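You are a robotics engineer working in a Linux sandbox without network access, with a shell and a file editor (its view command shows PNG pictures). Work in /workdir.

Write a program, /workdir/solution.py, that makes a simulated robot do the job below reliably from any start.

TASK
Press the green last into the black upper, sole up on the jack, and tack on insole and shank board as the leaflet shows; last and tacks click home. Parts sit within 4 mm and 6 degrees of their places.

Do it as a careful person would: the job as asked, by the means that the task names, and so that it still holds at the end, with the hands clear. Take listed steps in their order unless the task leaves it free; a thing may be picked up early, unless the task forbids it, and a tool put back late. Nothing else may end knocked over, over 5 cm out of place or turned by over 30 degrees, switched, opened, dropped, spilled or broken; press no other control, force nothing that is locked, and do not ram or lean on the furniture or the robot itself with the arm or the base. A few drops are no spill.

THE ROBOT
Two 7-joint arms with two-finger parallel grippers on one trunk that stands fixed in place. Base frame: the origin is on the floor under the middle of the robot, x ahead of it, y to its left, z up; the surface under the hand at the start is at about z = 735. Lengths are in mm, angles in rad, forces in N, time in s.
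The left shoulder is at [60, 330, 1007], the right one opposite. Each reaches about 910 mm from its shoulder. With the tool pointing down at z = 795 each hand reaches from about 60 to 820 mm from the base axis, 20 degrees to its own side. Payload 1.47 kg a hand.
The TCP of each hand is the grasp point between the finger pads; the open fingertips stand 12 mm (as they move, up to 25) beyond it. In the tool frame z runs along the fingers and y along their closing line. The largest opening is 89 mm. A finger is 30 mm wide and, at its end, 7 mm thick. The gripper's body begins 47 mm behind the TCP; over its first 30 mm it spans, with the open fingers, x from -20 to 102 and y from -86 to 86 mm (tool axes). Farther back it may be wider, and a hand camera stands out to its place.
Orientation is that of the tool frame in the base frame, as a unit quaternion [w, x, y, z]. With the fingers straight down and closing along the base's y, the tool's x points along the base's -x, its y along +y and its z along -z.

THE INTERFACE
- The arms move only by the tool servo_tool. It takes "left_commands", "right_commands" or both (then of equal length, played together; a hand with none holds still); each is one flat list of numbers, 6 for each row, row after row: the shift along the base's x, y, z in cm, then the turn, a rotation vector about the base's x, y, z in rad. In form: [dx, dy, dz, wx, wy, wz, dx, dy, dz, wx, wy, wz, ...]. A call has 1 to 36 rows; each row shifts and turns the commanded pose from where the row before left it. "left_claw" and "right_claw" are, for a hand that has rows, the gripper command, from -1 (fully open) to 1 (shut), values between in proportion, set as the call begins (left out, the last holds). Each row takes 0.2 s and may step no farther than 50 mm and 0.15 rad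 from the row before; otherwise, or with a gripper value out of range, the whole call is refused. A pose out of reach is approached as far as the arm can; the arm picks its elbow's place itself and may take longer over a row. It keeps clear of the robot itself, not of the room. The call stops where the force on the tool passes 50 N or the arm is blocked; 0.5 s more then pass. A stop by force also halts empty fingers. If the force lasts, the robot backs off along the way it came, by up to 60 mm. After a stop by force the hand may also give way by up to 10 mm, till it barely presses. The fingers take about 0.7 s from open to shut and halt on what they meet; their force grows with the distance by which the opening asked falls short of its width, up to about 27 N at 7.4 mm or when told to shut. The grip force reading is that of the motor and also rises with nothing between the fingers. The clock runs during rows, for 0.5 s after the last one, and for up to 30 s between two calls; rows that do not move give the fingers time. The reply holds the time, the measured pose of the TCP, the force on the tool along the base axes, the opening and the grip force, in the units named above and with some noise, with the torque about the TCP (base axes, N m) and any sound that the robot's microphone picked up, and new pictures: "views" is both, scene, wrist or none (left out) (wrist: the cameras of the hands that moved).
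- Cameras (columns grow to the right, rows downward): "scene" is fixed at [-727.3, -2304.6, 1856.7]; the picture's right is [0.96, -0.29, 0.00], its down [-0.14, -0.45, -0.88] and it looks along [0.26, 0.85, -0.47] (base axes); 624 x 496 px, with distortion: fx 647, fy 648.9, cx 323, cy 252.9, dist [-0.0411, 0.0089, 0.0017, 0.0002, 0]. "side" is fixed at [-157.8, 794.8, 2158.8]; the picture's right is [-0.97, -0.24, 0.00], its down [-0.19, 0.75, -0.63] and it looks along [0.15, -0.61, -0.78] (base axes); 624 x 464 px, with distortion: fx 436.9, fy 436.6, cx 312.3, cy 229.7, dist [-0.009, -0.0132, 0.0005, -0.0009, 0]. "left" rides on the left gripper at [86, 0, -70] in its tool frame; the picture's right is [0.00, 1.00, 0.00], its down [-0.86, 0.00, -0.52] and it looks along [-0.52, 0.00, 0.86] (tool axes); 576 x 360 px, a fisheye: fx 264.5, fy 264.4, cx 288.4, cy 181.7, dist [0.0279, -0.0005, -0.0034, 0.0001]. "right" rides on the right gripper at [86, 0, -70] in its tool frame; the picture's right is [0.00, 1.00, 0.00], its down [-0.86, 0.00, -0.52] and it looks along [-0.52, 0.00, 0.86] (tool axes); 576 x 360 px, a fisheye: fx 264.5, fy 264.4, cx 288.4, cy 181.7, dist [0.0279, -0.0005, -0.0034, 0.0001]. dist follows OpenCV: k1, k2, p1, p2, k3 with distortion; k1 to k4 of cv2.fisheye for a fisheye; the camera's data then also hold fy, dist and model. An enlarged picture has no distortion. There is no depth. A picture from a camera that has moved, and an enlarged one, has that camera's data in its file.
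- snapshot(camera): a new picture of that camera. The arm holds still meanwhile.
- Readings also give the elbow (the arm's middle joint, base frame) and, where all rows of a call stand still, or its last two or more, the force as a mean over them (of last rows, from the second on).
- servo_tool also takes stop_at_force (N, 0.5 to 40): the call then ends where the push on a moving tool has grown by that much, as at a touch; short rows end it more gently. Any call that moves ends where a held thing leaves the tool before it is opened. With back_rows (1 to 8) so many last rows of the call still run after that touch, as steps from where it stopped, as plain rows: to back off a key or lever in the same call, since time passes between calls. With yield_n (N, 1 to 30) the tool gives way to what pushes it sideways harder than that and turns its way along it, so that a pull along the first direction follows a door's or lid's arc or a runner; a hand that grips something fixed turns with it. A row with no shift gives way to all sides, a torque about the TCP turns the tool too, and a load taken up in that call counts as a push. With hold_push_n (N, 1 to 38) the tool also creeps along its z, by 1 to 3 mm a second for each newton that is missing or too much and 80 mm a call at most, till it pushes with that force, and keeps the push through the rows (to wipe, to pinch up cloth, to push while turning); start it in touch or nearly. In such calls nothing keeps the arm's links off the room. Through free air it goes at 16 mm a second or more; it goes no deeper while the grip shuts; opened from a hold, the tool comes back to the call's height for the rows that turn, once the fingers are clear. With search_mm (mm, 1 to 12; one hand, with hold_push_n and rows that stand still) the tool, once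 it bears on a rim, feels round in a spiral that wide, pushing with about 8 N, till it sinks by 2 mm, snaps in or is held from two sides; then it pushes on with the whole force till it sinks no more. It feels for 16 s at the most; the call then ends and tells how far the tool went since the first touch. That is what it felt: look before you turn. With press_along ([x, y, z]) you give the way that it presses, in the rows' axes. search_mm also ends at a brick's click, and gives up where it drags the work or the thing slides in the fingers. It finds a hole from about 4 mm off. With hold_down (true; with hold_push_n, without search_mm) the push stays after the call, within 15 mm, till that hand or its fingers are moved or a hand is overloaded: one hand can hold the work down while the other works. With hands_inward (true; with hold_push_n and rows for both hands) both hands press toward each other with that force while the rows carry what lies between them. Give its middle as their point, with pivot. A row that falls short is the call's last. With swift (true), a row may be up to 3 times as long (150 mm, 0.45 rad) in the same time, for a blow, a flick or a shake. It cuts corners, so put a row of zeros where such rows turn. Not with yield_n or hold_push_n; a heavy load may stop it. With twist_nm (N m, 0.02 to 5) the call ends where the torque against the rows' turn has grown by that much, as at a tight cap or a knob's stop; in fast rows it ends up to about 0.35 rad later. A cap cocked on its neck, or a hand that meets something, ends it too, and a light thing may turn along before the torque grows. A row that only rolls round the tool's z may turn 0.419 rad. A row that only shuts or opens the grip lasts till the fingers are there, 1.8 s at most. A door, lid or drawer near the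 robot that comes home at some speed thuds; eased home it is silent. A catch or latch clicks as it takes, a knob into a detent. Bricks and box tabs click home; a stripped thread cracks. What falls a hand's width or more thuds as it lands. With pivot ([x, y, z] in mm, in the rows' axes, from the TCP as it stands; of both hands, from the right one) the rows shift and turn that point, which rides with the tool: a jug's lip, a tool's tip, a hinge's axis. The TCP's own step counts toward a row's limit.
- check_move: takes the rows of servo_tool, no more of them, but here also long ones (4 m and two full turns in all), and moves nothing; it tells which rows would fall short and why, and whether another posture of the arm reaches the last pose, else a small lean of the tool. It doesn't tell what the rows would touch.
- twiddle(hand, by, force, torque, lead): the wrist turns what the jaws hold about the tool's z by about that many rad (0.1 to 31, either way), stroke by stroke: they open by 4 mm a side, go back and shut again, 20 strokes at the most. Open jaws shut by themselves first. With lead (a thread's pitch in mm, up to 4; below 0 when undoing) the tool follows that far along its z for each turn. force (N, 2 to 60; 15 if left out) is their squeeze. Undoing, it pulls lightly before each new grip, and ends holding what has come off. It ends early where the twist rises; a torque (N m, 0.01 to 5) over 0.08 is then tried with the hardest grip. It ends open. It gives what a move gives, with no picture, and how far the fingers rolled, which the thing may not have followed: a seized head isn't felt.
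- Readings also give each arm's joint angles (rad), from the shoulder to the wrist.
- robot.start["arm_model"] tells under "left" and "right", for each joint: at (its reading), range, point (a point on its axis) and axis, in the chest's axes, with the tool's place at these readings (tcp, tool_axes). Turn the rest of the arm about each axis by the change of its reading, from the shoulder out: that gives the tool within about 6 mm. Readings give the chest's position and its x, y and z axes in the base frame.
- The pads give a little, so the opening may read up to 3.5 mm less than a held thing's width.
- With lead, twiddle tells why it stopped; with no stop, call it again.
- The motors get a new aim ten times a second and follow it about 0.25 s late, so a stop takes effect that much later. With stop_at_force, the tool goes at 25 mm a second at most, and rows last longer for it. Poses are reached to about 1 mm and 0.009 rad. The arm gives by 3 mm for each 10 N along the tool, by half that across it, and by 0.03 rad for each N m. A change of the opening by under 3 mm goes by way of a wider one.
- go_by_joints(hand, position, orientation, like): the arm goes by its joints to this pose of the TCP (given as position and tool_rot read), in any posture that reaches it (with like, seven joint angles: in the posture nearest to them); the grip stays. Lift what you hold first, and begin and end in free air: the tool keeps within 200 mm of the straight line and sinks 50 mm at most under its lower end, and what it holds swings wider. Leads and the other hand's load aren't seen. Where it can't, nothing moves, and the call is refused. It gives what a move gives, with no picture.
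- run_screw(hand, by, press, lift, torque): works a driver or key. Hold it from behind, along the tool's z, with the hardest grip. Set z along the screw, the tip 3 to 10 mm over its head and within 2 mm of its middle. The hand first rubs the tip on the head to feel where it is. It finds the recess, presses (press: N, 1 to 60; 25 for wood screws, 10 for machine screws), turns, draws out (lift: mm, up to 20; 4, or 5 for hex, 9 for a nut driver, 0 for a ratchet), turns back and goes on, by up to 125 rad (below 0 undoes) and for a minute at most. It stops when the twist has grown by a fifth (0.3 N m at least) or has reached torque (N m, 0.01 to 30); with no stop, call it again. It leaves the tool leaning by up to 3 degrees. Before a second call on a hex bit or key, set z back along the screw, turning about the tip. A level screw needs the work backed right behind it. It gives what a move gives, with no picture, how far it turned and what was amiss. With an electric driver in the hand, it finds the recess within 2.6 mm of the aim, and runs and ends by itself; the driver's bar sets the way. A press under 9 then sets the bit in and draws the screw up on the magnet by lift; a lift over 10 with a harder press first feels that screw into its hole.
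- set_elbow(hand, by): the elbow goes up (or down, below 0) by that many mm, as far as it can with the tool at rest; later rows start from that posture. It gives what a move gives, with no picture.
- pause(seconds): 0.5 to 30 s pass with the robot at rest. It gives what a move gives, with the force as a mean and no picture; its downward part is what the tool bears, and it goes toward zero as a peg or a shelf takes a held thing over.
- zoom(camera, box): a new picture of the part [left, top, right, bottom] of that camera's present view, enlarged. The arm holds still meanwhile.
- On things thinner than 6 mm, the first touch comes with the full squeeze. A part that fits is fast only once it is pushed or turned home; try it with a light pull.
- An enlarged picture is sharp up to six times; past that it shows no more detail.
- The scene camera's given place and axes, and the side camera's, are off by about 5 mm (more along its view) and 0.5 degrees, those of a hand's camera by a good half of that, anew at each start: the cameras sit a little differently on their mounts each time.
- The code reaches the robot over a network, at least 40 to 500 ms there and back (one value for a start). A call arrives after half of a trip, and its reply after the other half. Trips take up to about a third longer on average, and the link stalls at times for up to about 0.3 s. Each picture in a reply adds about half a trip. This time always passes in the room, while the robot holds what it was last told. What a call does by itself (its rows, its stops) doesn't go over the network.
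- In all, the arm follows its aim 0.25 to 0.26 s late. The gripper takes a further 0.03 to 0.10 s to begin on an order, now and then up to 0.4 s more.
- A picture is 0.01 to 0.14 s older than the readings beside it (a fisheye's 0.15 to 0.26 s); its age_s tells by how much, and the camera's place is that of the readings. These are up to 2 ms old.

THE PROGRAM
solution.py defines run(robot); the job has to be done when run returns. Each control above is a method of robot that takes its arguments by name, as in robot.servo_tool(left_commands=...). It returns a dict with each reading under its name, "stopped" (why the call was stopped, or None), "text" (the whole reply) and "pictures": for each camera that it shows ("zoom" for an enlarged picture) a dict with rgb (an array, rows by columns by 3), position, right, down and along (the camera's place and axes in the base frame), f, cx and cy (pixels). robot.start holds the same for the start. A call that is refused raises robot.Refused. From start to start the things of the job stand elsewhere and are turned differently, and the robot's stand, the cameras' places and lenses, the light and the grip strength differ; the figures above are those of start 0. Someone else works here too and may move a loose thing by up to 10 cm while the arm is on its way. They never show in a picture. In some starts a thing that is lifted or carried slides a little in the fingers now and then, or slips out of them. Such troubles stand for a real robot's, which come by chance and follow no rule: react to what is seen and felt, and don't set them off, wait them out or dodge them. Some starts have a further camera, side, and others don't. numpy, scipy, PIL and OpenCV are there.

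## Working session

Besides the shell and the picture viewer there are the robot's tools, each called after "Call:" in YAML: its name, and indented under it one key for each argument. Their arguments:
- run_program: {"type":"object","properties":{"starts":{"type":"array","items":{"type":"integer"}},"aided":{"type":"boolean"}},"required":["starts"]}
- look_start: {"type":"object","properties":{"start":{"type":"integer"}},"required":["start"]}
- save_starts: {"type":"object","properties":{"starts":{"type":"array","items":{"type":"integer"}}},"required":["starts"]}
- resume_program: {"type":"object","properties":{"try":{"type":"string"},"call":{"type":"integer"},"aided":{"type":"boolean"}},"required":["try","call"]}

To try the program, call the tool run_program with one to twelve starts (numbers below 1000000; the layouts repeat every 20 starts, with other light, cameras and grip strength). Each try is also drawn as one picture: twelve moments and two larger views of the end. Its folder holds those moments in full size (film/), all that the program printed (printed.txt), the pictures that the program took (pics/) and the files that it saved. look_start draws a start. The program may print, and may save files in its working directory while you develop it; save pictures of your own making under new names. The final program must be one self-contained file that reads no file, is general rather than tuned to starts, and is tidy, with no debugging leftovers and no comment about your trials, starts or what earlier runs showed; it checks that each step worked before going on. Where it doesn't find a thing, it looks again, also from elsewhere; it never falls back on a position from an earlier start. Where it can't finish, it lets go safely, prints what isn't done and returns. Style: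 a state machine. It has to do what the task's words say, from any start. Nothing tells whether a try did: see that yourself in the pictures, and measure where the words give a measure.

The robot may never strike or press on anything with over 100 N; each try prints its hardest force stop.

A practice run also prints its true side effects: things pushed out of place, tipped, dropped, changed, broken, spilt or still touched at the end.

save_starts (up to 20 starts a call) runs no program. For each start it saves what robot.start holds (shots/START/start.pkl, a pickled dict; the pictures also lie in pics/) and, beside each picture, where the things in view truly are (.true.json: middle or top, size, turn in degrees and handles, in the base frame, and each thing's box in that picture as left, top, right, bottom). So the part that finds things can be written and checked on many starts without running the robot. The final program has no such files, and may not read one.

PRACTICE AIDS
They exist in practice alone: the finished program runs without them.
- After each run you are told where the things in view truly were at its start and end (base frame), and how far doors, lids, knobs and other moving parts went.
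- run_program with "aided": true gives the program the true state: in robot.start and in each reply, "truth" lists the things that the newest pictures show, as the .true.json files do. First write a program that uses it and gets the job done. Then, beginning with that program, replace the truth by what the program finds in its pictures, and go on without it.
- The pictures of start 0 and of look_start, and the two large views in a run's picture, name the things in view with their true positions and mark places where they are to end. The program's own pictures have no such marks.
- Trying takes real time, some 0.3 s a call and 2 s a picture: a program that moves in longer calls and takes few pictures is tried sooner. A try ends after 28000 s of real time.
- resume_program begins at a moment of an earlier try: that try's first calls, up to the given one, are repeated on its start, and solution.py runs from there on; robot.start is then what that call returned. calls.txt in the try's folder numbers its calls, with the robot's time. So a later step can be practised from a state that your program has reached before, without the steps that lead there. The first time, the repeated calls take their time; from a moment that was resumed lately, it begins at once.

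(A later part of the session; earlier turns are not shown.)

```bash
cd /workdir; mkdir -p tmp; python3 -c "
import cv2,numpy as np
ims=[cv2.imread(f'shots/{s}/pics/000_left.png') for s in (2,5,6,15,17,19)]
m=np.vstack([np.hstack(ims[i:i+2]) for i in (0,2,4)])
cv2.imwrite('tmp/m.png',cv2.resize(m,None,fx=1.4,fy=1.4,interpolation=cv2.INTER_CUBIC))
"
```

```text
(no output)
```

View /workdir/tmp/m.png

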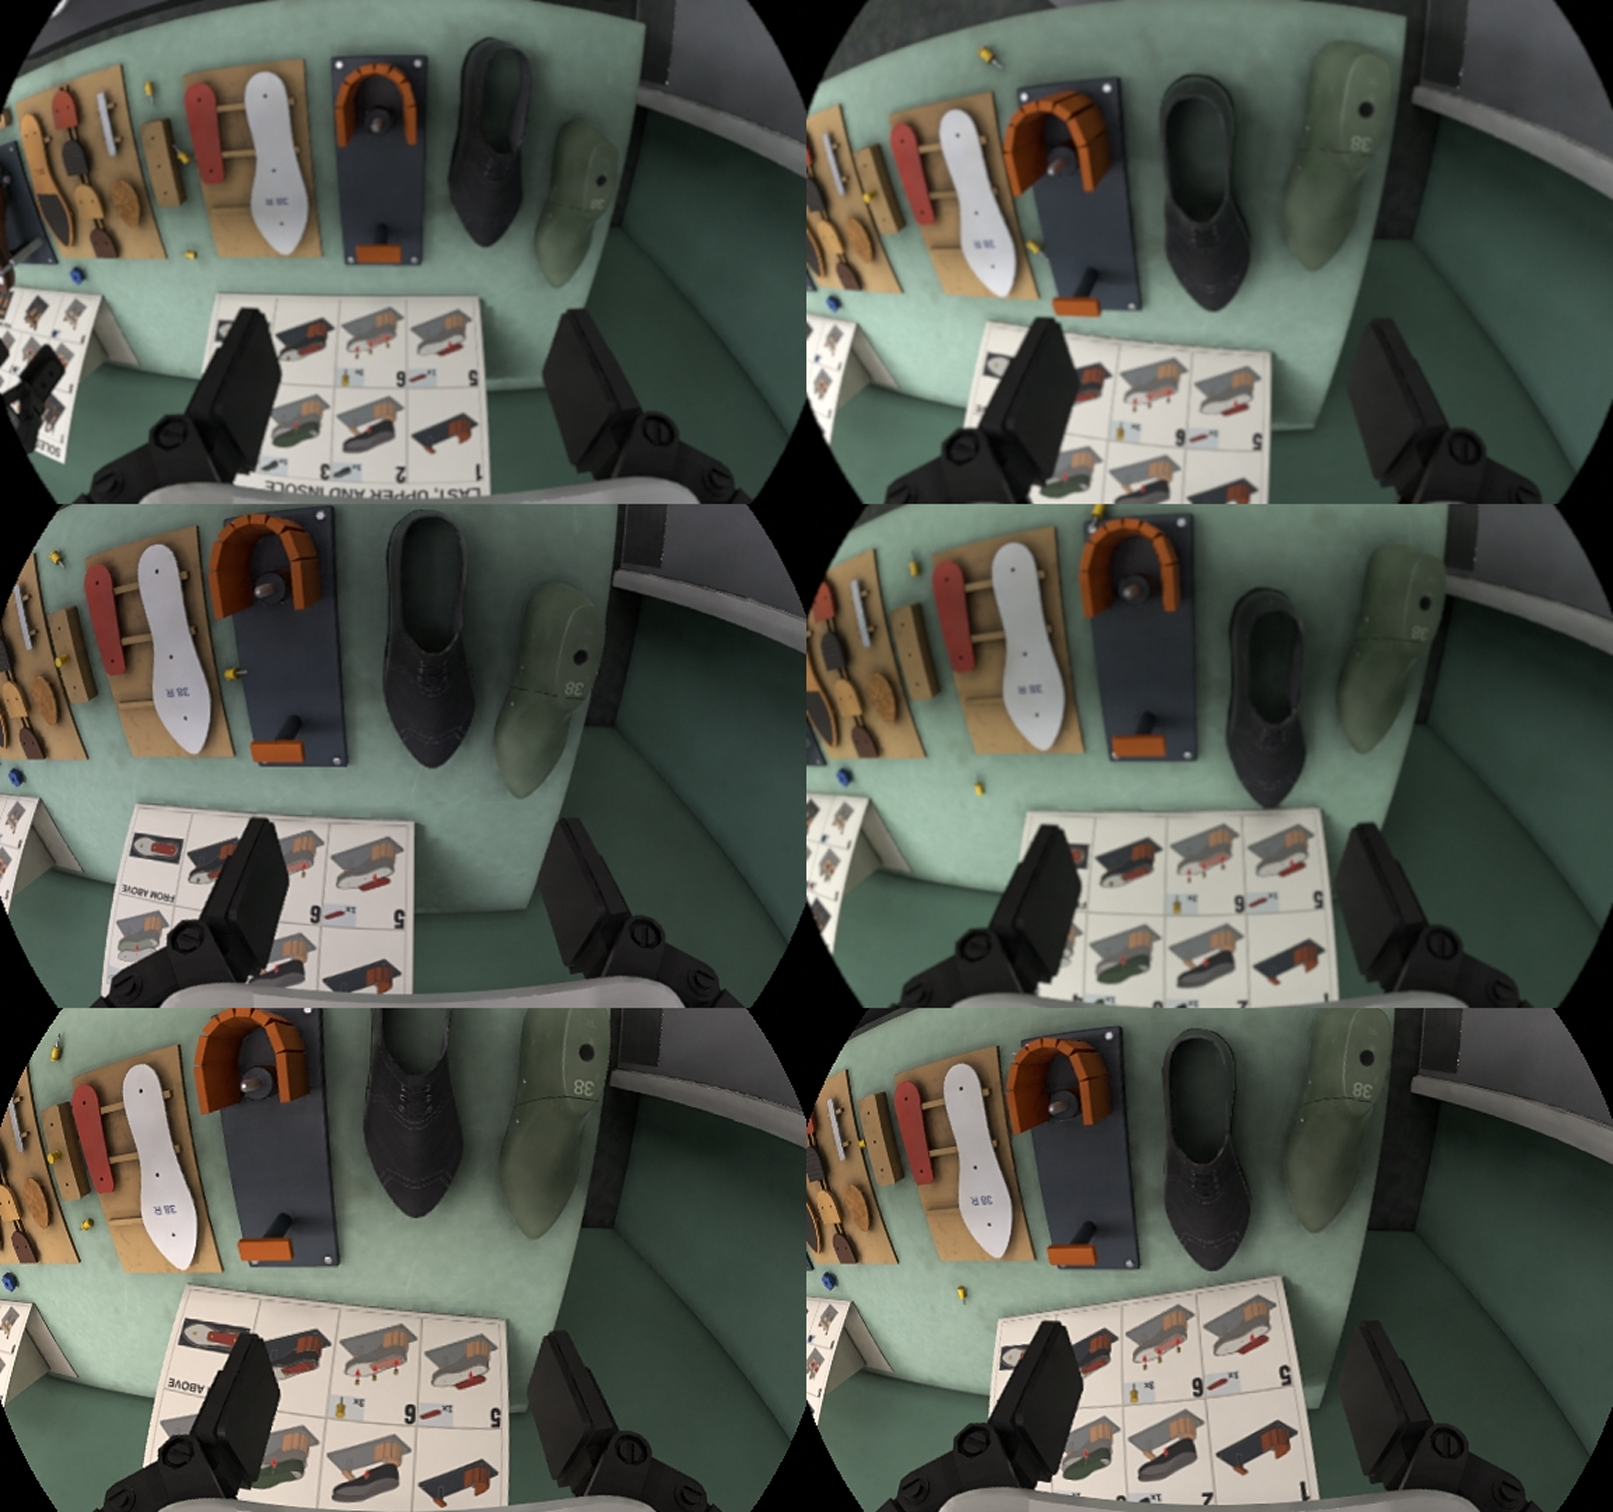

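```bash
cd /workdir; mkdir -p dev; cat > dev/lib0.py <<'E'
import numpy as np, cv2, pickle
from scipy.spatial.transform import Rotation as Rot

def quat_R(q): return Rot.from_quat([q[1],q[2],q[3],q[0]]).as_matrix()
def R_quat(R):
    q=Rot.from_matrix(R).as_quat(); return [float(q[3]),float(q[0]),float(q[1]),float(q[2])]
def rv(v): return Rot.from_rotvec(np.array(v,float)).as_matrix()
def Rx(d): return rv([np.radians(d),0,0])
def Ry(d): return rv([0,np.radians(d),0])
def Rz(d): return rv([0,0,np.radians(d)])
DOWN=np.diag([-1.,1.,-1.])

class Dev:
    def __init__(s,robot):
        s.r=robot; s.last=robot.start; s.n=0
    def pose(s,h):
        return np.array(s.last[h+'_position'],float),quat_R(s.last[h+'_tool_rot'])
    def rows(s,h,way,step=45,astep=0.14):
        p,R=s.pose(h); rows=[]
        for P,Q in way:
            P=p if P is None else np.array(P,float); Q=R if Q is None else Q
            w=Rot.from_matrix(Q@R.T).as_rotvec(); d=P-p
            n=int(max(1,np.ceil(np.linalg.norm(d)/step),np.ceil(np.linalg.norm(w)/astep)))
            rows+=[list(d/n/10)+list(w/n)]*n; p,R=P,Q
        return rows
    def go(s,h,P=None,Q=None,claw=None,step=45,astep=0.14,way=None,quiet=False,**kw):
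        rows=s.rows(h,way or [(P,Q)],step,astep)
        for i in range(0,len(rows),36):
            a={h+'_commands':[float(x) for r in rows[i:i+36] for x in r]}
            if claw is not None: a[h+'_claw']=claw
            s.last=s.r.servo_tool(**a,**kw)
            if s.last['stopped']: break
        if not quiet: s.show(h)
        return s.last
    def show(s,h,tag=''):
        L=s.last
        print(tag,h,'t',L['time_s'],L[h+'_position'],L[h+'_tool_rot'],'F',L[h+'_wrist_force'],'T',L[h+'_torque'],'gap',L[h+'_finger_gap'],L[h+'_grasp_force'],'q',L[h+'_joint angles'],L['stopped'],[l for l in L['text'].split('\n') if 'sound' in l.lower() or 'click' in l.lower()])
    def grip(s,h,c,n=5):
        s.last=s.r.servo_tool(**{h+'_commands':[0.]*6*n,h+'_claw':c}); s.show(h,'grip'); return s.last
    def save(s,name,r,cam):
        d=dict(r['pictures'][cam]); d['truth']=r.get('truth'); 
        for h in('left','right'):
            for k in('_position','_tool_rot','_finger_gap'): d[h+k]=s.last.get(h+k)
        pickle.dump(d,open(name+'.pkl','wb')); cv2.imwrite(name+'.png',d['rgb'][...,::-1]); return d
    def snap(s,cam,name):
        return s.save(name,s.r.snapshot(camera=cam),cam)
    def zoom(s,cam,box,name):
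        return s.save(name,s.r.zoom(camera=cam,box=[int(b) for b in box]),'zoom')
def things(r,name):
    t=r['truth']; t=t['things'] if isinstance(t,dict) else t
    return [x for x in t if x['name']==name]
E
cat > dev/e1.py <<'E'
def run(robot):
    d=Dev(robot)
    print(robot.start['truth'])
    # leaflet at (797,163,868), start 5
    r=d.go('left',[480,170,1010],Ry(-25)@DOWN)
    print(r['text']); print(r.keys())
    d.snap('left','leaf0')
    d.zoom('left',[140,40,440,300],'leaf1')
    d.go('left',[600,175,960],Ry(-25)@DOWN)
    p=d.snap('left','leaf2')
    z=d.zoom('left',[138,60,288,200],'leaf3')
    print({k:(v if k!='rgb' else v.shape) for k,v in z.items()})
    d.zoom('left',[288,60,438,200],'leaf4')
    d.zoom('left',[138,160,288,300],'leaf5')
    d.zoom('left',[288,160,438,300],'leaf6')
    d.go('left',[480,140,950],Ry(31)@DOWN)
    d.snap('left','jack0')
    d.zoom('left',[188,60,388,300],'jack1')
    d.go('left',[480,350,950],Ry(31)@DOWN)
    d.snap('left','up0')
    d.zoom('left',[168,40,408,300],'up1')
E
cat dev/lib0.py dev/e1.py > solution.py
```

```text
(no output)
```

Call:
run_program:
  starts: [5]
  aided: true

```text
start 5: the program ran to its end; ended at 16 s after 15 calls; force stops 0; side effects: none; picture: runs/003_start5/film.png
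truly, at the start (base frame, mm): moulded upper middle [498.0, 289.0, 773.0], turned 4.0 degrees; punched insole middle [500.0, 20.0, 750.0], turned 0.0 degrees; shank board middle [445.0, -70.0, 750.0], turned 0.0 degrees; tack-holed last middle [451.0, 416.0, 777.0], turned -2.0 degrees; insole tack middle [331.0, 73.0, 741.0], turned -45.0 degrees; insole tack middle [460.0, -149.0, 757.0], turned 92.0 degrees; insole tack middle [557.0, 91.0, 745.0], turned -40.0 degrees; tack block middle [460.0, -149.0, 746.0], turned -88.0 degrees; steel shank strip middle [410.0, -238.0, 750.0], turned 0.0 degrees; insole rest middle [500.0, -15.0, 742.0], turned -90.0 degrees; cork filler middle [535.0, -238.0, 751.0], turned 0.0 degrees; chestnut lift middle [370.0, -325.0, 752.0], turned 0.0 degrees; ribbed heel tip middle [448.0, -325.0, 753.0], turned -90.0 degrees; tan lift middle [524.0, -325.0, 752.0], turned 0.0 degrees; lasting leaflet middle [797.0, 163.0, 868.0], turned -96.0 degrees; soling parts board middle [485.0, -340.0, 742.0], turned -90.0 degrees
truly, at the end (base frame, mm): moulded upper middle [498.0, 289.0, 773.0], turned 4.0 degrees; punched insole middle [500.0, 20.0, 750.0], turned 0.0 degrees; shank board middle [445.0, -70.0, 750.0], turned 0.0 degrees; tack-holed last middle [451.0, 416.0, 777.0], turned -2.0 degrees; insole tack middle [331.0, 73.0, 741.0], turned -45.0 degrees; insole tack middle [460.0, -149.0, 757.0], turned 92.0 degrees; insole tack middle [557.0, 91.0, 745.0], turned -40.0 degrees; tack block middle [460.0, -149.0, 746.0], turned -88.0 degrees; steel shank strip middle [410.0, -238.0, 750.0], turned 0.0 degrees; insole rest middle [500.0, -15.0, 742.0], turned -90.0 degrees; lasting leaflet middle [797.0, 163.0, 868.0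], turned -96.0 degrees; cork filler middle [535.0, -238.0, 751.0], turned 0.0 degrees; chestnut lift middle [370.0, -325.0, 752.0], turned 0.0 degrees; ribbed heel tip middle [448.0, -325.0, 753.0], turned -90.0 degrees; tan lift middle [524.0, -325.0, 752.0], turned 0.0 degrees; soling parts board middle [485.0, -340.0, 742.0], turned -90.0 degrees
, 'yaw': 0.0, 'tilt': 0, 'foot_top_z': [749.0, 752.0]}, {'name': 'tack-holed last', 'centre': [451.0, 416.0, 777.0], 'size': [252.0, 85.0, 85.0], 'yaw': -2.0, 'tilt': 180, 'foot_top_z': [735.0, 820.0]}, {'name': 'insole tack', 'centre': [331.0, 73.0, 741.0], 'size': [12.0, 12.0, 33.0], 'yaw': -45.0, 'tilt': 90, 'foot_top_z': [735.0, 747.0]}, {'name': 'insole tack', 'centre': [460.0, -149.0, 757.0], 'size': [12.0, 12.0, 33.0], 'yaw': 92.0, 'tilt': 0, 'foot_top_z': [740.0, 773.0]}, {'name': 'insole tack', 'centre': [557.0, 91.0, 745.0], 'size': [12.0, 12.0, 33.0], 'yaw': -40.0, 'tilt': 105, 'foot_top_z': [735.0, 756.0]}, {'name': 'lasting leaflet', 'centre': [797.0, 163.0, 868.0], 'size': [420.0, 193.0, 265.0], 'yaw': -96.0, 'tilt': 0, 'foot_top_z': [735.0, 1000.0]}, {'name': 'insole rest', 'centre': [500.0, -15.0, 742.0], 'size': [165.0, 270.0, 14.0], 'yaw': -90.0, 'tilt': 0, 'foot_top_z': [735.0, 749.0]}, {'name': 'tack block', 'centre': [460.0, -149.0, 746.0], 'size': [40.0, 124.0, 22.0], 'yaw': -88.0, 'tilt': 0, 'foot_top_z': [735.0, 757.0]}, {'name': 'steel shank strip', 'centre': [410.0, -238.0, 750.0], 'size': [94.0, 14.0, 3.0], 'yaw': 0.0, 'tilt': 0, 'foot_top_z': [749.0, 752.0]}, {'name': 'cork filler', 'centre': [535.0, -238.0, 751.0], 'size': [80.0, 54.0, 3.0], 'yaw': 0.0, 'tilt': 0, 'foot_top_z': [749.0, 752.0]}, {'name': 'chestnut lift', 'centre': [370.0, -325.0, 752.0], 'size': [58.0, 57.0, 6.0], 'yaw': 0.0, 'tilt':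 0, 'foot_top_z': [749.0, 755.0]}, {'name': 'ribbed heel tip', 'centre': [448.0, -325.0, 753.0], 'size': [55.0, 58.0, 8.0], 'yaw': -90.0, 'tilt': 0, 'foot_top_z': [749.0, 757.0]}, {'name': 'tan lift', 'centre': [524.0, -325.0, 752.0], 'size': [60.0, 59.0, 6.0], 'yaw': 0.0, 'tilt': 0, 'foot_top_z': [749.0, 755.0]}, {'name': 'soling parts board', 'centre': [485.0, -340.0, 742.0], 'size': [280.0, 310.0, 14.0], 'yaw': -90.0, 'tilt': 0, 'foot_top_z': [735.0, 749.0]}], 'left_position': [600.5, 173.7, 959.7], 'left_tool_rot': [0.217, 0.003, 0.976, 0.0], 'left_finger_gap': 89.0, 'right_position': [382.0, -86.7, 1093.8], 'right_tool_rot': [0.0, 0.0, 1.0, 0.0], 'right_finger_gap': 88.8}
 left t 10.4 [480.4, 141.6, 949.5] [-0.265, -0.001, 0.964, 0.002] F [-0.3, 0.9, 0.1] T [0.0, 0.0, 0.0] gap 89.0 0.1 q [0.778, 0.473, -0.574, 1.529, 0.347, 1.751, -2.983] None []
 left t 14.5 [481.1, 348.9, 950.9] [-0.268, -0.001, 0.963, -0.003] F [0.2, -0.3, -0.4] T [-0.02, 0.02, -0.02] gap 89.0 0.1 q [-0.475, 0.349, 0.515, 1.677, -0.134, 1.705, -3.06] None []
```

```bash
cd /workdir; ls runs/003_start5 runs/003_start5/*/; cut -c1-600 runs/003_start5/printed.txt | sed -n 2,40p; cat runs/003_start5/calls.txt | cut -c1-200
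```

```text
runs/003_start5:
calls.txt
film
film.png
jack0.pkl
jack0.png
jack1.pkl
jack1.png
leaf0.pkl
leaf0.png
leaf1.pkl
leaf1.png
leaf2.pkl
leaf2.png
leaf3.pkl
leaf3.png
leaf4.pkl
leaf4.png
leaf5.pkl
leaf5.png
leaf6.pkl
leaf6.png
pics
printed.txt
solution.py
up0.pkl
up0.png
up1.pkl
up1.png

runs/003_start5/film/:
00_0s.png
01_0s.png
02_5s.png
03_5s.png
04_5s.png
05_5s.png
06_11s.png
07_11s.png
08_11s.png
09_11s.png
10_16s.png
11_16s.png

runs/003_start5/pics/:
000_left.json
000_left.png
000_right.json
000_right.png
000_scene.json
000_scene.png
000_side.json
000_side.png
002_left.json
002_left.png
003_zoom.json
003_zoom.png
005_left.json
005_left.png
007_zoom.json
007_zoom.png
008_zoom.json
008_zoom.png
009_zoom.json
009_zoom.png
010_zoom.json
010_zoom.png
012_left.json
012_left.png
014_zoom.json
014_zoom.png
016_left.json
016_left.png
017_zoom.json
017_zoom.png
 left t 1.6 [479.4, 169.6, 1010.0] [0.215, -0.002, 0.977, 0.0] F [-0.4, -0.5, -0.1] T [0.03, 0.01, 0.02] gap 89.0 0.2 q [0.956, -0.407, -0.482, 2.4, -0.55, 0.782, -2.334] None []
time_s: 1.6
left_position: [479.4, 169.6, 1010.0]
left_tool_rot: [0.215, -0.002, 0.977, 0.0]
left_wrist_force: [-0.4, -0.5, -0.1]
left_torque: [0.03, 0.01, 0.02]
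left_finger_gap: 89.0
left_grasp_force: 0.2
left_joint angles: [0.956, -0.407, -0.482, 2.4, -0.55, 0.782, -2.334]
left_elbow: [37.7, 401.8, 1294.4]
right_position: [381.9, -86.5, 1093.9]
right_tool_rot: [0.0, 0.0, 1.0, 0.0]
right_wrist_force: [-0.5, 0.0, 0.6]
right_torque: [-0.01, 0.0, 0.03]
right_finger_gap: 88.8
right_grasp_force: 0.1
right_joint angles: [0.813, -0.253, -0.141, 1.939, -0.037, 1.454, -2.461]
right_elbow: [50.2, -352.0, 1304.8]
left joints allow a turn about the tool's z of: [1.047, -6.283]
chest position: [-0.2, -0.0, 1007.0]
chest axes: [[1.0, 0.0, 0.0001], [0.0, 1.0, -0.0001], [-0.0001, 0.0001, 1.0]]
dict_keys(['stopped', 'text', 'time_s', 'left_position', 'left_tool_rot', 'left_wrist_force', 'left_torque', 'left_finger_gap', 'left_grasp_force', 'left_joint angles', 'left_elbow', 'right_position', 'right_tool_rot', 'right_wrist_force', 'right_torque', 'right_finger_gap', 'right_grasp_force', 'right_joint angles', 'right_elbow', "left joints allow a turn about the tool's z of", 'chest position', 'chest axes', 'truth', 'pictures'])
 left t 4.6 [600.5, 173.7, 959.7] [0.217, 0.003, 0.976, 0.0] F [-0.5, 0.1, -0.9] T [0.01, 0.0, -0.05] gap 89.0 0.1 q [0.974, 0.087, -0.674, 2.14, -0.15, 0.522, -2.719] None []
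{'position': array([493.2, 174.5, 986.4]), 'right': array([ 6.e-03,  1.e+00, -1.e-04]), 'down': array([ 0.5548, -0.0033,  0.8319]), 'along': array([ 0.8319, -0.005 , -0.5548]), 'f': 844.4, 'cx': 577.0, 'cy': 488.9, 'age_s': 0.159, 'rgb': (576, 576, 3), 'truth': [{'name': 'moulded upper', 'centre': [498.0, 289.0, 773.0], 'size': [267.0, 99.0, 76.0], 'yaw': 4.0, 'tilt': 180, 'foot_top_z': [735.0, 811.0]}, {'name': 'punched insole', 'centre': [500.0, 20.0, 750.0], 'size': [248.0, 81.0, 3.0], 'yaw': 0.0, 'tilt': 0, 'foot_top_z': [749.0, 752.0]}, {'name': 'shank board', 'centre': [445.0, -70.0, 750
 left t 10.4 [480.4, 141.6, 949.5] [-0.265, -0.001, 0.964, 0.002] F [-0.3, 0.9, 0.1] T [0.0, 0.0, 0.0] gap 89.0 0.1 q [0.778, 0.473, -0.574, 1.529, 0.347, 1.751, -2.983] None []
 left t 14.5 [481.1, 348.9, 950.9] [-0.268, -0.001, 0.963, -0.003] F [0.2, -0.3, -0.4] T [-0.02, 0.02, -0.02] gap 89.0 0.1 q [-0.475, 0.349, 0.515, 1.677, -0.134, 1.705, -3.06] None []
1 1.6 s servo_tool
2 2.0 s snapshot
3 2.7 s zoom
4 4.6 s servo_tool
5 5.1 s snapshot
6 5.7 s zoom
7 6.4 s zoom
8 7.1 s zoom
9 7.8 s zoom
10 10.4 s servo_tool
11 10.8 s snapshot
12 11.5 s zoom
13 14.5 s servo_tool
14 14.9 s snapshot
15 15.6 s zoom
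```

```bash
cd /workdir/runs/003_start5; python3 -c "
import cv2,numpy as np
r=lambda n:cv2.imread(n+'.png')
print([r(n).shape for n in ('leaf1','leaf3','leaf4','leaf5','leaf6','jack1','up1')])
m=np.vstack([np.hstack([r('leaf3'),r('leaf4')]),np.hstack([r('leaf5'),r('leaf6')])])[::-1,::-1]
cv2.imwrite('/workdir/tmp/m.png',m)
cv2.imwrite('/workdir/tmp/m2.png',cv2.resize(r('leaf2')[::-1,::-1],None,fx=2,fy=2,interpolation=cv2.INTER_CUBIC))
cv2.imwrite('/workdir/tmp/m3.png',np.hstack([r('leaf1')[::-1,::-1],r('jack1'),r('up1')]))
"
```

```text
[(576, 576, 3), (576, 576, 3), (576, 576, 3), (576, 576, 3), (576, 576, 3), (576, 576, 3), (576, 576, 3)]
```

View /workdir/tmp/m.png

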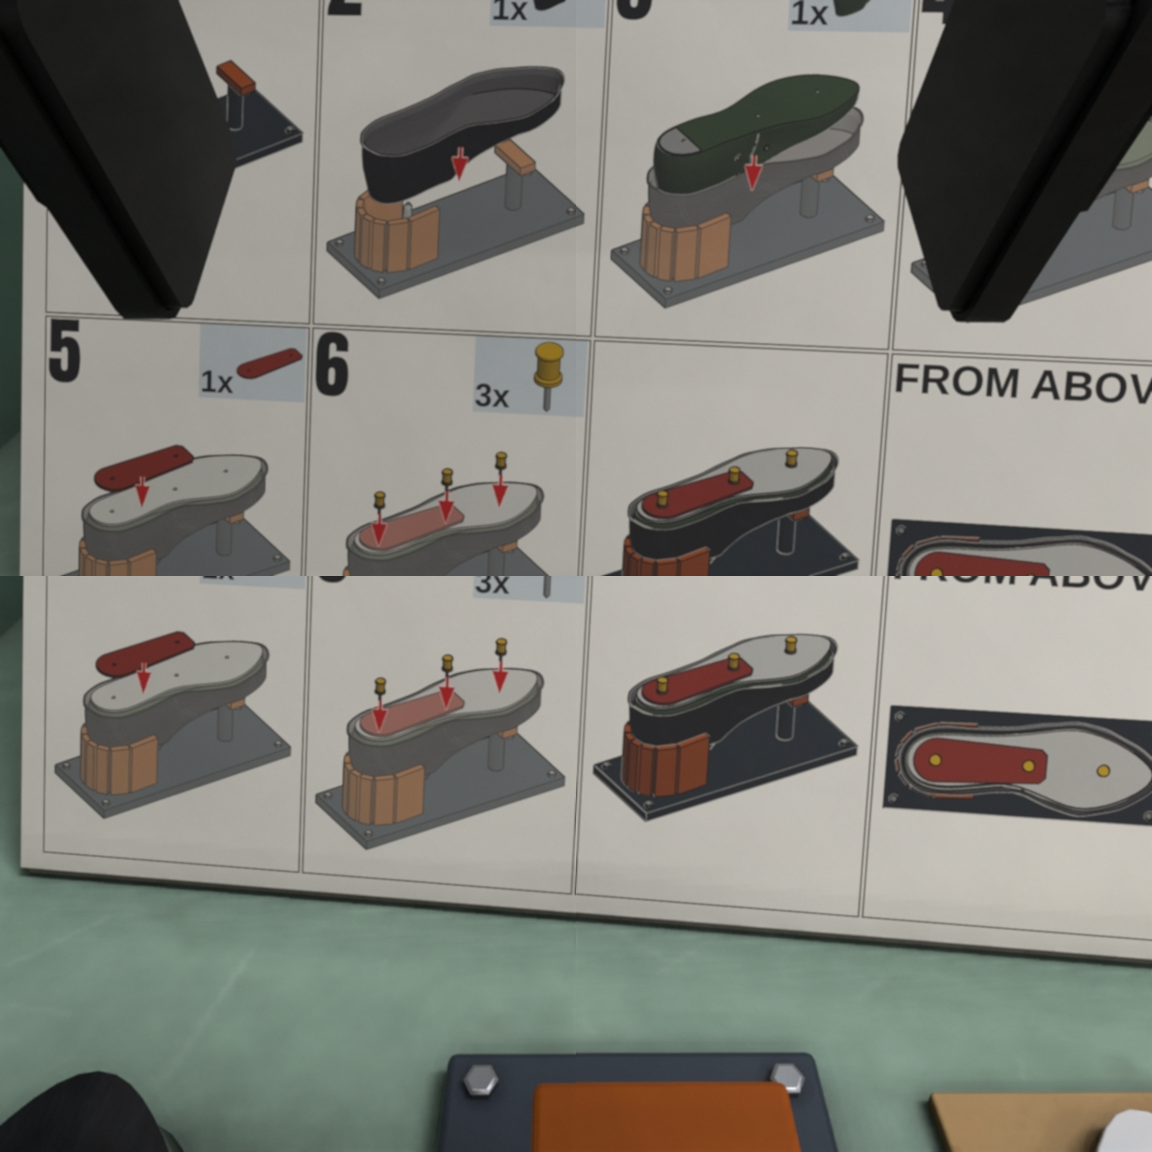

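View /workdir/tmp/m2.png

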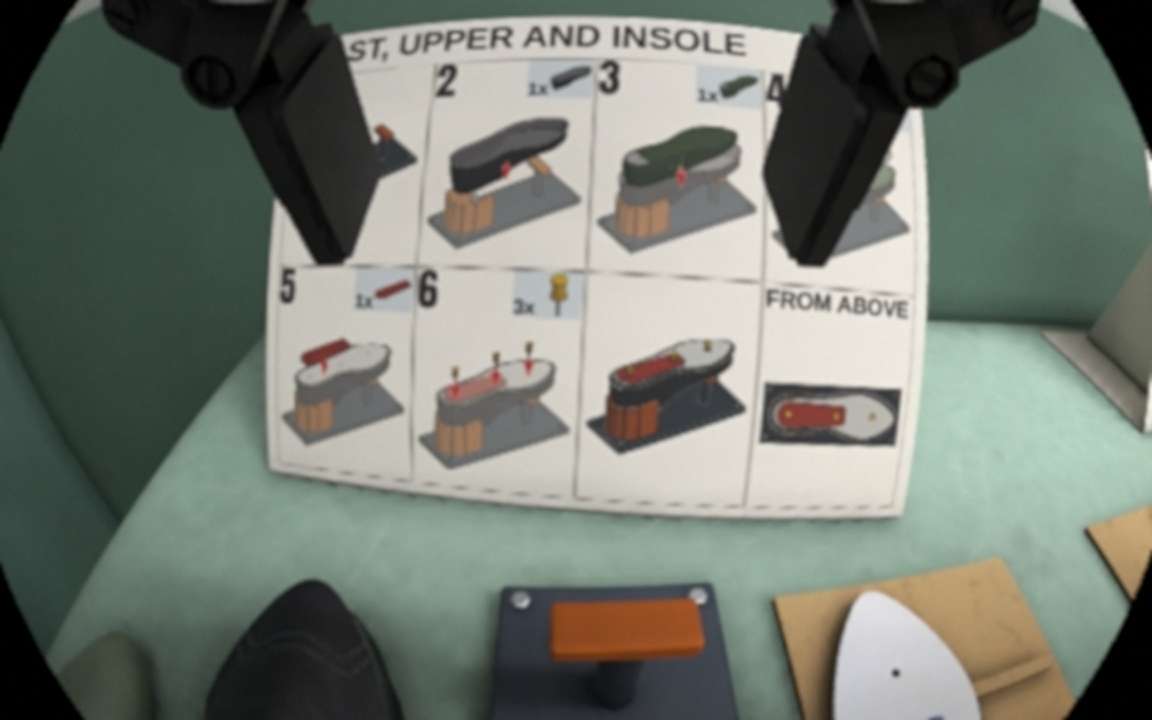

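View /workdir/tmp/m3.png

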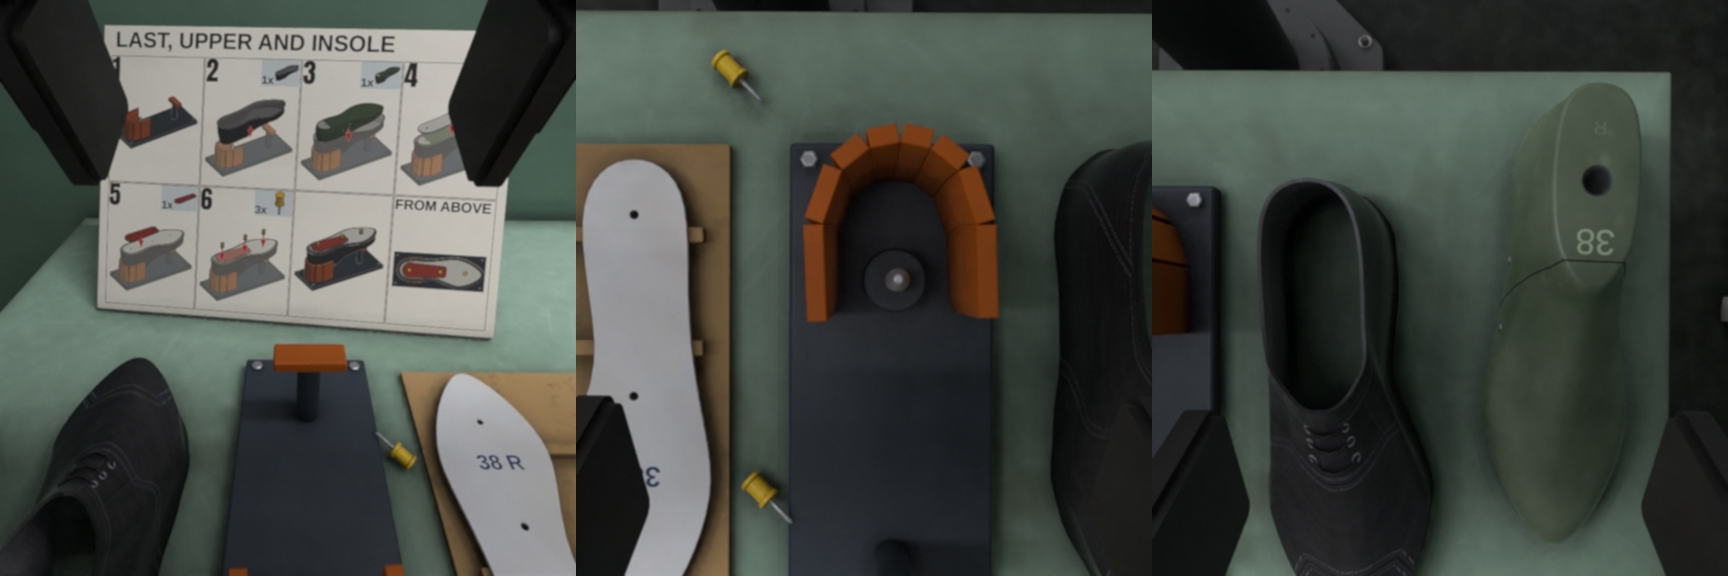

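```bash
cd /workdir; cat > tmp/c.py <<'E'
import sys; sys.path.insert(0,'dev')
from lib0 import *
np.set_printoptions(precision=4,suppress=True,linewidth=200)
for s in range(20):
    d=pickle.load(open(f'shots/{s}/start.pkl','rb'))
    o=[]
    for h in('left','right'):
        R=quat_R(d[h+'_tool_rot']);p=np.array(d[h+'_position']);c=d['pictures'][h]
        o+=[(R.T@(c['position']-p)).round(1),R.T@c['along'],c['f'],c['cx'],c['cy']]
    print(s,*o, d['pictures']['scene']['position'],d['pictures']['side']['position'])
import glob,json
for n in('leaf0','leaf2','jack0','up0'):
    c=pickle.load(open(f'runs/003_start5/{n}.pkl','rb'));R=quat_R(c['left_tool_rot']);p=np.array(c['left_position'])
    print((R.T@(c['position']-p)).round(1),R.T@c['along'])
for n in('leaf1','leaf3','leaf4','jack1','up1'):
    c=pickle.load(open(f'runs/003_start5/{n}.pkl','rb'));print(n,{k:c[k] for k in('position','along','right','f','cx','cy')})
E
python3 tmp/c.py
python3 -c "
import cv2,numpy as np
ims=[cv2.resize(cv2.imread(f'shots/{s}/pics/000_right.png'),None,fx=.7,fy=.7,interpolation=cv2.INTER_AREA) for s in range(20)]
m=np.vstack([np.hstack(ims[i:i+4]) for i in range(0,20,4)])
cv2.imwrite('tmp/m.png',m)
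"
```

```text
0 [ 86.7   0.1 -70.1] [-0.5173 -0.0007  0.8558] 264.5 288.4 181.7 [ 86.2   0.  -68.1] [-0.5173 -0.0003  0.8558] 264.5 288.4 181.7 [ -727.3 -2304.6  1856.7] [-157.8  794.8 2158.8]
1 [ 85.9  -0.1 -70.3] [-0.5177  0.      0.8557] 264.5 288.4 181.7 [ 86.3  -0.6 -67.7] [-0.5179 -0.0004  0.8554] 264.5 288.4 181.7 [ -441.8 -1821.3  1470.7] [ -647.1 -2175.1  2300.7]
2 [ 86.4  -0.7 -70.2] [-0.5164 -0.0003  0.8563] 264.5 288.4 181.7 [ 86.6   0.3 -67.5] [-0.5165 -0.0002  0.8563] 264.5 288.4 181.7 [  399.2 -1592.1  1494.4] [ -808.2 -2163.7  2162.7]
3 [ 87.   -0.1 -70.3] [-0.5173 -0.001   0.8558] 264.5 288.4 181.7 [ 86.1   0.1 -68.1] [-0.5165 -0.0004  0.8563] 264.5 288.4 181.7 [  850.9 -1075.3  1966.6] [ -346.3 -1740.6  1742.3]
4 [ 85.7   0.  -70.2] [-0.518  -0.0003  0.8554] 264.5 288.4 181.7 [ 86.   -0.2 -68.2] [-0.518  -0.0011  0.8554] 264.5 288.4 181.7 [ 678.5 -977.  2027.8] [-802.   364.1 2178. ]
5 [ 85.9  -0.2 -70.2] [-0.5184 -0.0006  0.8551] 264.5 288.4 181.7 [ 86.6   0.  -68.1] [-0.5184 -0.0008  0.8551] 264.5 288.4 181.7 [ -492.7 -1747.9  1359.7] [  524.9 -1689.7  2039.9]
6 [ 86.5   0.4 -70.5] [-0.5178  0.0017  0.8554] 264.5 288.4 181.7 [ 85.7  -0.3 -67.6] [-0.5178  0.0005  0.8555] 264.5 288.4 181.7 [ -338.5 -1877.9  1214.4] [-841.8  392.9 2167.8]
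7 [ 86.2   0.2 -70.6] [-0.5177  0.0012  0.8556] 264.5 288.4 181.7 [ 86.1  -0.2 -68.2] [-0.5171  0.0014  0.8559] 264.5 288.4 181.7 [ -969.4 -2321.5  1606.7] [  571.8 -1250.5  1864.3]
8 [ 87.    0.3 -70.6] [-0.5172  0.0001  0.8558] 264.5 288.4 181.7 [ 85.9  -0.3 -67.7] [-0.5171  0.0004  0.856 ] 264.5 288.4 181.7 [ -180.8 -1769.9  1281.5] [ -302.1 -1877.7  1932. ]
9 [ 86.8   0.1 -70.1] [-0.5177  0.0004  0.8556] 264.5 288.4 181.7 [ 86.    0.2 -67.7] [-0.5172  0.0003  0.8558] 264.5 288.4 181.7 [ -485.1 -1813.8  1218.1] [-934.5  330.3 2159.4]
10 [ 85.8  -0.4 -70.3] [-0.5163  0.0009  0.8564] 264.5 288.4 181.7 [ 86.4   0.2 -68.3] [-0.5165  0.0008  0.8564] 264.5 288.4 181.7 [-1412.9 -2235.4  1437. ] [ 638.6  681.4 1766.9]
11 [ 86.9   0.2 -70.3] [-0.5176  0.0004  0.8556] 264.5 288.4 181.7 [ 86.    0.1 -67.8] [-0.5175  0.0004  0.8557] 264.5 288.4 181.7 [ -208.5 -1981.5  1221.3] [  -67.4 -2038.1  1998.8]
12 [ 86.2   0.3 -70.3] [-0.5159  0.0006  0.8566] 264.5 288.4 181.7 [ 86.4  -0.2 -68.4] [-0.5163  0.0008  0.8564] 264.5 288.4 181.7 [-1027.3 -2529.3  1355.1] [ 251.6  600.5 2032.4]
13 [ 86.   -0.2 -70.4] [-0.5181  0.0009  0.8554] 264.5 288.4 181.7 [ 86.3  -0.2 -67.4] [-0.5175  0.0015  0.8556] 264.5 288.4 181.7 [ -305.4 -2104.1  1563. ] [ -497.7 -2218.8  2197.5]
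14 [ 86.1  -0.4 -70.6] [-0.5166  0.      0.8563] 264.5 288.4 181.7 [ 86.5   0.  -67.4] [-0.5162 -0.0001  0.8564] 264.5 288.4 181.7 [ -919.8 -2184.5  1257. ] [ 753.6  124.1 2020.4]
15 [ 86.6  -0.3 -70.3] [-0.5184 -0.0009  0.8552] 264.5 288.4 181.7 [ 86.6   0.2 -68.3] [-0.518  -0.0009  0.8554] 264.5 288.4 181.7 [ -647.5 -1851.7  1281.1] [  477.5 -1177.6  2115.2]
16 [ 85.8  -0.3 -70.2] [-0.5169  0.0009  0.856 ] 264.5 288.4 181.7 [ 86.1   0.  -68.5] [-0.5169  0.0011  0.8561] 264.5 288.4 181.7 [ -948.2 -2046.5  1414.4] [ 715.2 -618.7 2098.1]
17 [ 86.   -0.2 -70.4] [-0.5169 -0.0014  0.8561] 264.5 288.4 181.7 [ 87.    0.  -67.9] [-0.5169 -0.0008  0.856 ] 264.5 288.4 181.7 [  192.9 -2014.   1479.9] [-196.3  771.4 2100.8]
18 [ 86.   -0.5 -70.5] [-0.5165  0.0014  0.8563] 264.5 288.4 181.7 [ 86.4   0.  -68.5] [-0.5162  0.0012  0.8564] 264.5 288.4 181.7 [ 506.3  766.3 1776.5] [ -190.8 -1707.2  1776.8]
19 [ 86.6  -0.  -70.4] [-0.5183  0.0004  0.8552] 264.5 288.4 181.7 [ 86.3   0.  -68.5] [-0.5173  0.0006  0.8557] 264.5 288.4 181.7 [ -306.4 -1832.4  1464.2] [  -19.9 -1850.1  2121.8]
[ 85.9   0.4 -69.9] [-0.5204 -0.0032  0.8539]
[ 85.7   0.2 -69.7] [-0.5185 -0.0007  0.855 ]
[ 86.   -0.3 -71. ] [-0.5162 -0.0012  0.8565]
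[ 86.1  -0.1 -70.5] [-0.518   0.0009  0.8554]
leaf1 {'position': array([ 372.1,  169.4, 1037.5]), 'along': array([ 0.8309, -0.0006, -0.5564]), 'right': array([-0.0011,  1.    , -0.0026]), 'f': 410.0, 'cx': 284.0, 'cy': 314.2}
leaf3 {'position': array([493.2, 174.5, 986.4]), 'along': array([ 0.8319, -0.005 , -0.5548]), 'right': array([ 0.006 ,  1.    , -0.0001]), 'f': 844.4, 'cx': 577.0, 'cy': 488.9}
leaf4 {'position': array([493.2, 174.5, 986.5]), 'along': array([ 0.8319, -0.005 , -0.5548]), 'right': array([0.006, 1.   , 0.   ]), 'f': 846.2, 'cx': 1.0, 'cy': 489.2}
jack1 {'position': array([ 442.8,  140.7, 1054.3]), 'along': array([ 0.0055,  0.0035, -1.    ]), 'right': array([-0.0008,  1.    ,  0.0035]), 'f': 565.5, 'cx': 288.9, 'cy': 292.4}
up1 {'position': array([ 443.8,  349.2, 1055.7]), 'along': array([ 0.0018, -0.0044, -1.    ]), 'right': array([-0.002 ,  1.    , -0.0044]), 'f': 502.2, 'cx': 288.9, 'cy': 318.4}
```

View /workdir/tmp/m.png

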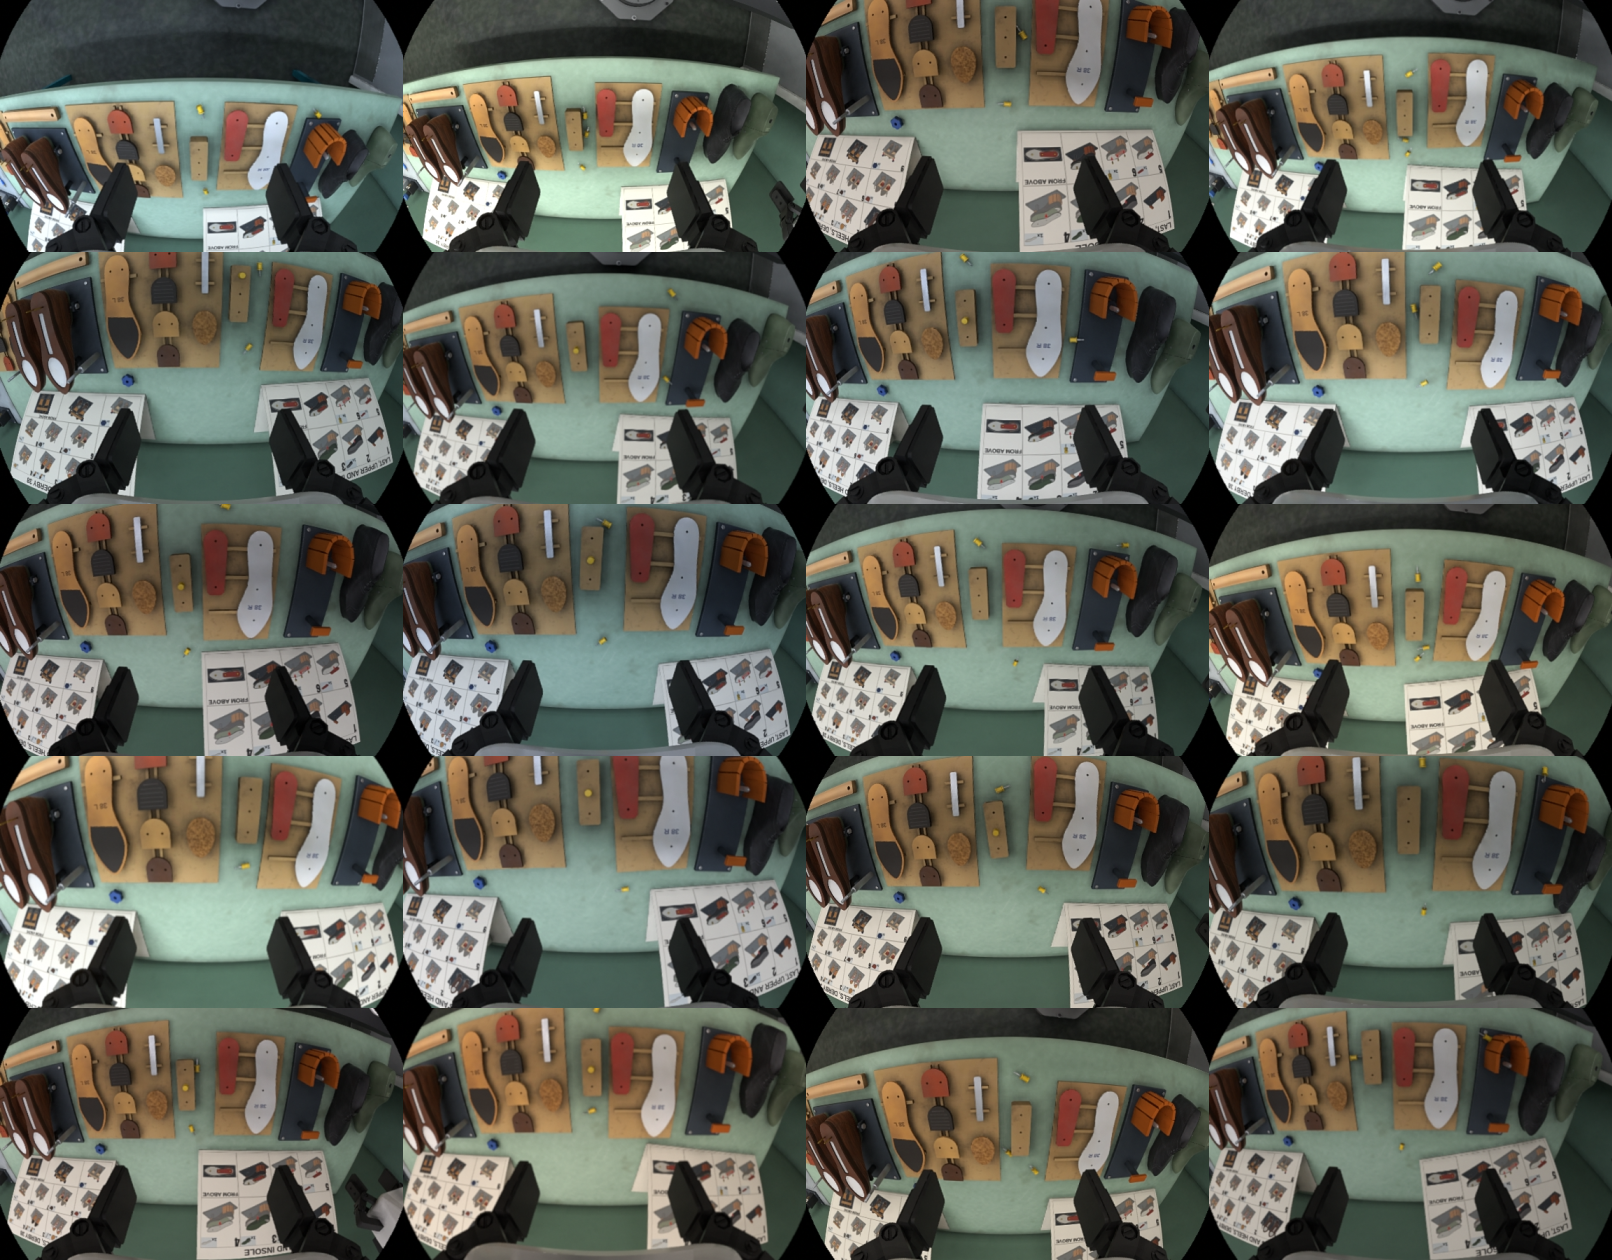

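```bash
cd /workdir; cat >> dev/lib0.py <<'E'
CAMP=np.array([86.,0,-70]); CAMA=np.array([-0.5173,0,0.8558])
def view_pose(target,dist,R):
    return np.array(target,float)-R@CAMA*dist-R@CAMP,R
def view(d,h,name,target,dist,yaw,tilt,half=110,roll=0,up=0,snap=False):
    # tilt: camera's angle from the vertical
    R=Rz(yaw)@Rx(roll)@Ry(31.15-tilt-up)@DOWN
    P,R=view_pose(target,dist,R)
    d.go(h,P,R)
    if snap: d.snap(h,name+'_f')
    return d.zoom(h,[288-half,182-half,288+half,182+half],name)
E
cat > dev/e2.py <<'E'
def run(robot):
    d=Dev(robot)
    i=0
    for h,tg,views in (
       ('right',[480,-30,752],[(280,0,0,0),(280,0,30,0),(280,0,-25,0),(280,45,30,0),(280,-45,30,0),(280,0,0,30),(280,0,0,-30),(280,90,20,0)]),
       ('left',[480,-30,752],[(300,0,0,0),(300,0,30,0),(300,0,-25,0),(300,-45,30,0),(300,0,0,-30),(300,-90,30,0)]),
       ('left',[490,140,780],[(300,0,0,0),(300,0,35,0),(300,0,-30,0),(300,-45,35,0),(300,0,0,30),(300,0,0,-30),(300,-90,45,0),(300,-120,45,0)]),
       ):
        for dist,yaw,tilt,roll in views:
            view(d,h,'v%02d'%i,tg,dist,yaw,tilt,roll=roll,half=130); i+=1
        if h=='right': d.go('right',[380,-330,1050],DOWN)
E
cat dev/lib0.py dev/e2.py > solution.py
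```

```text
(no output)
```

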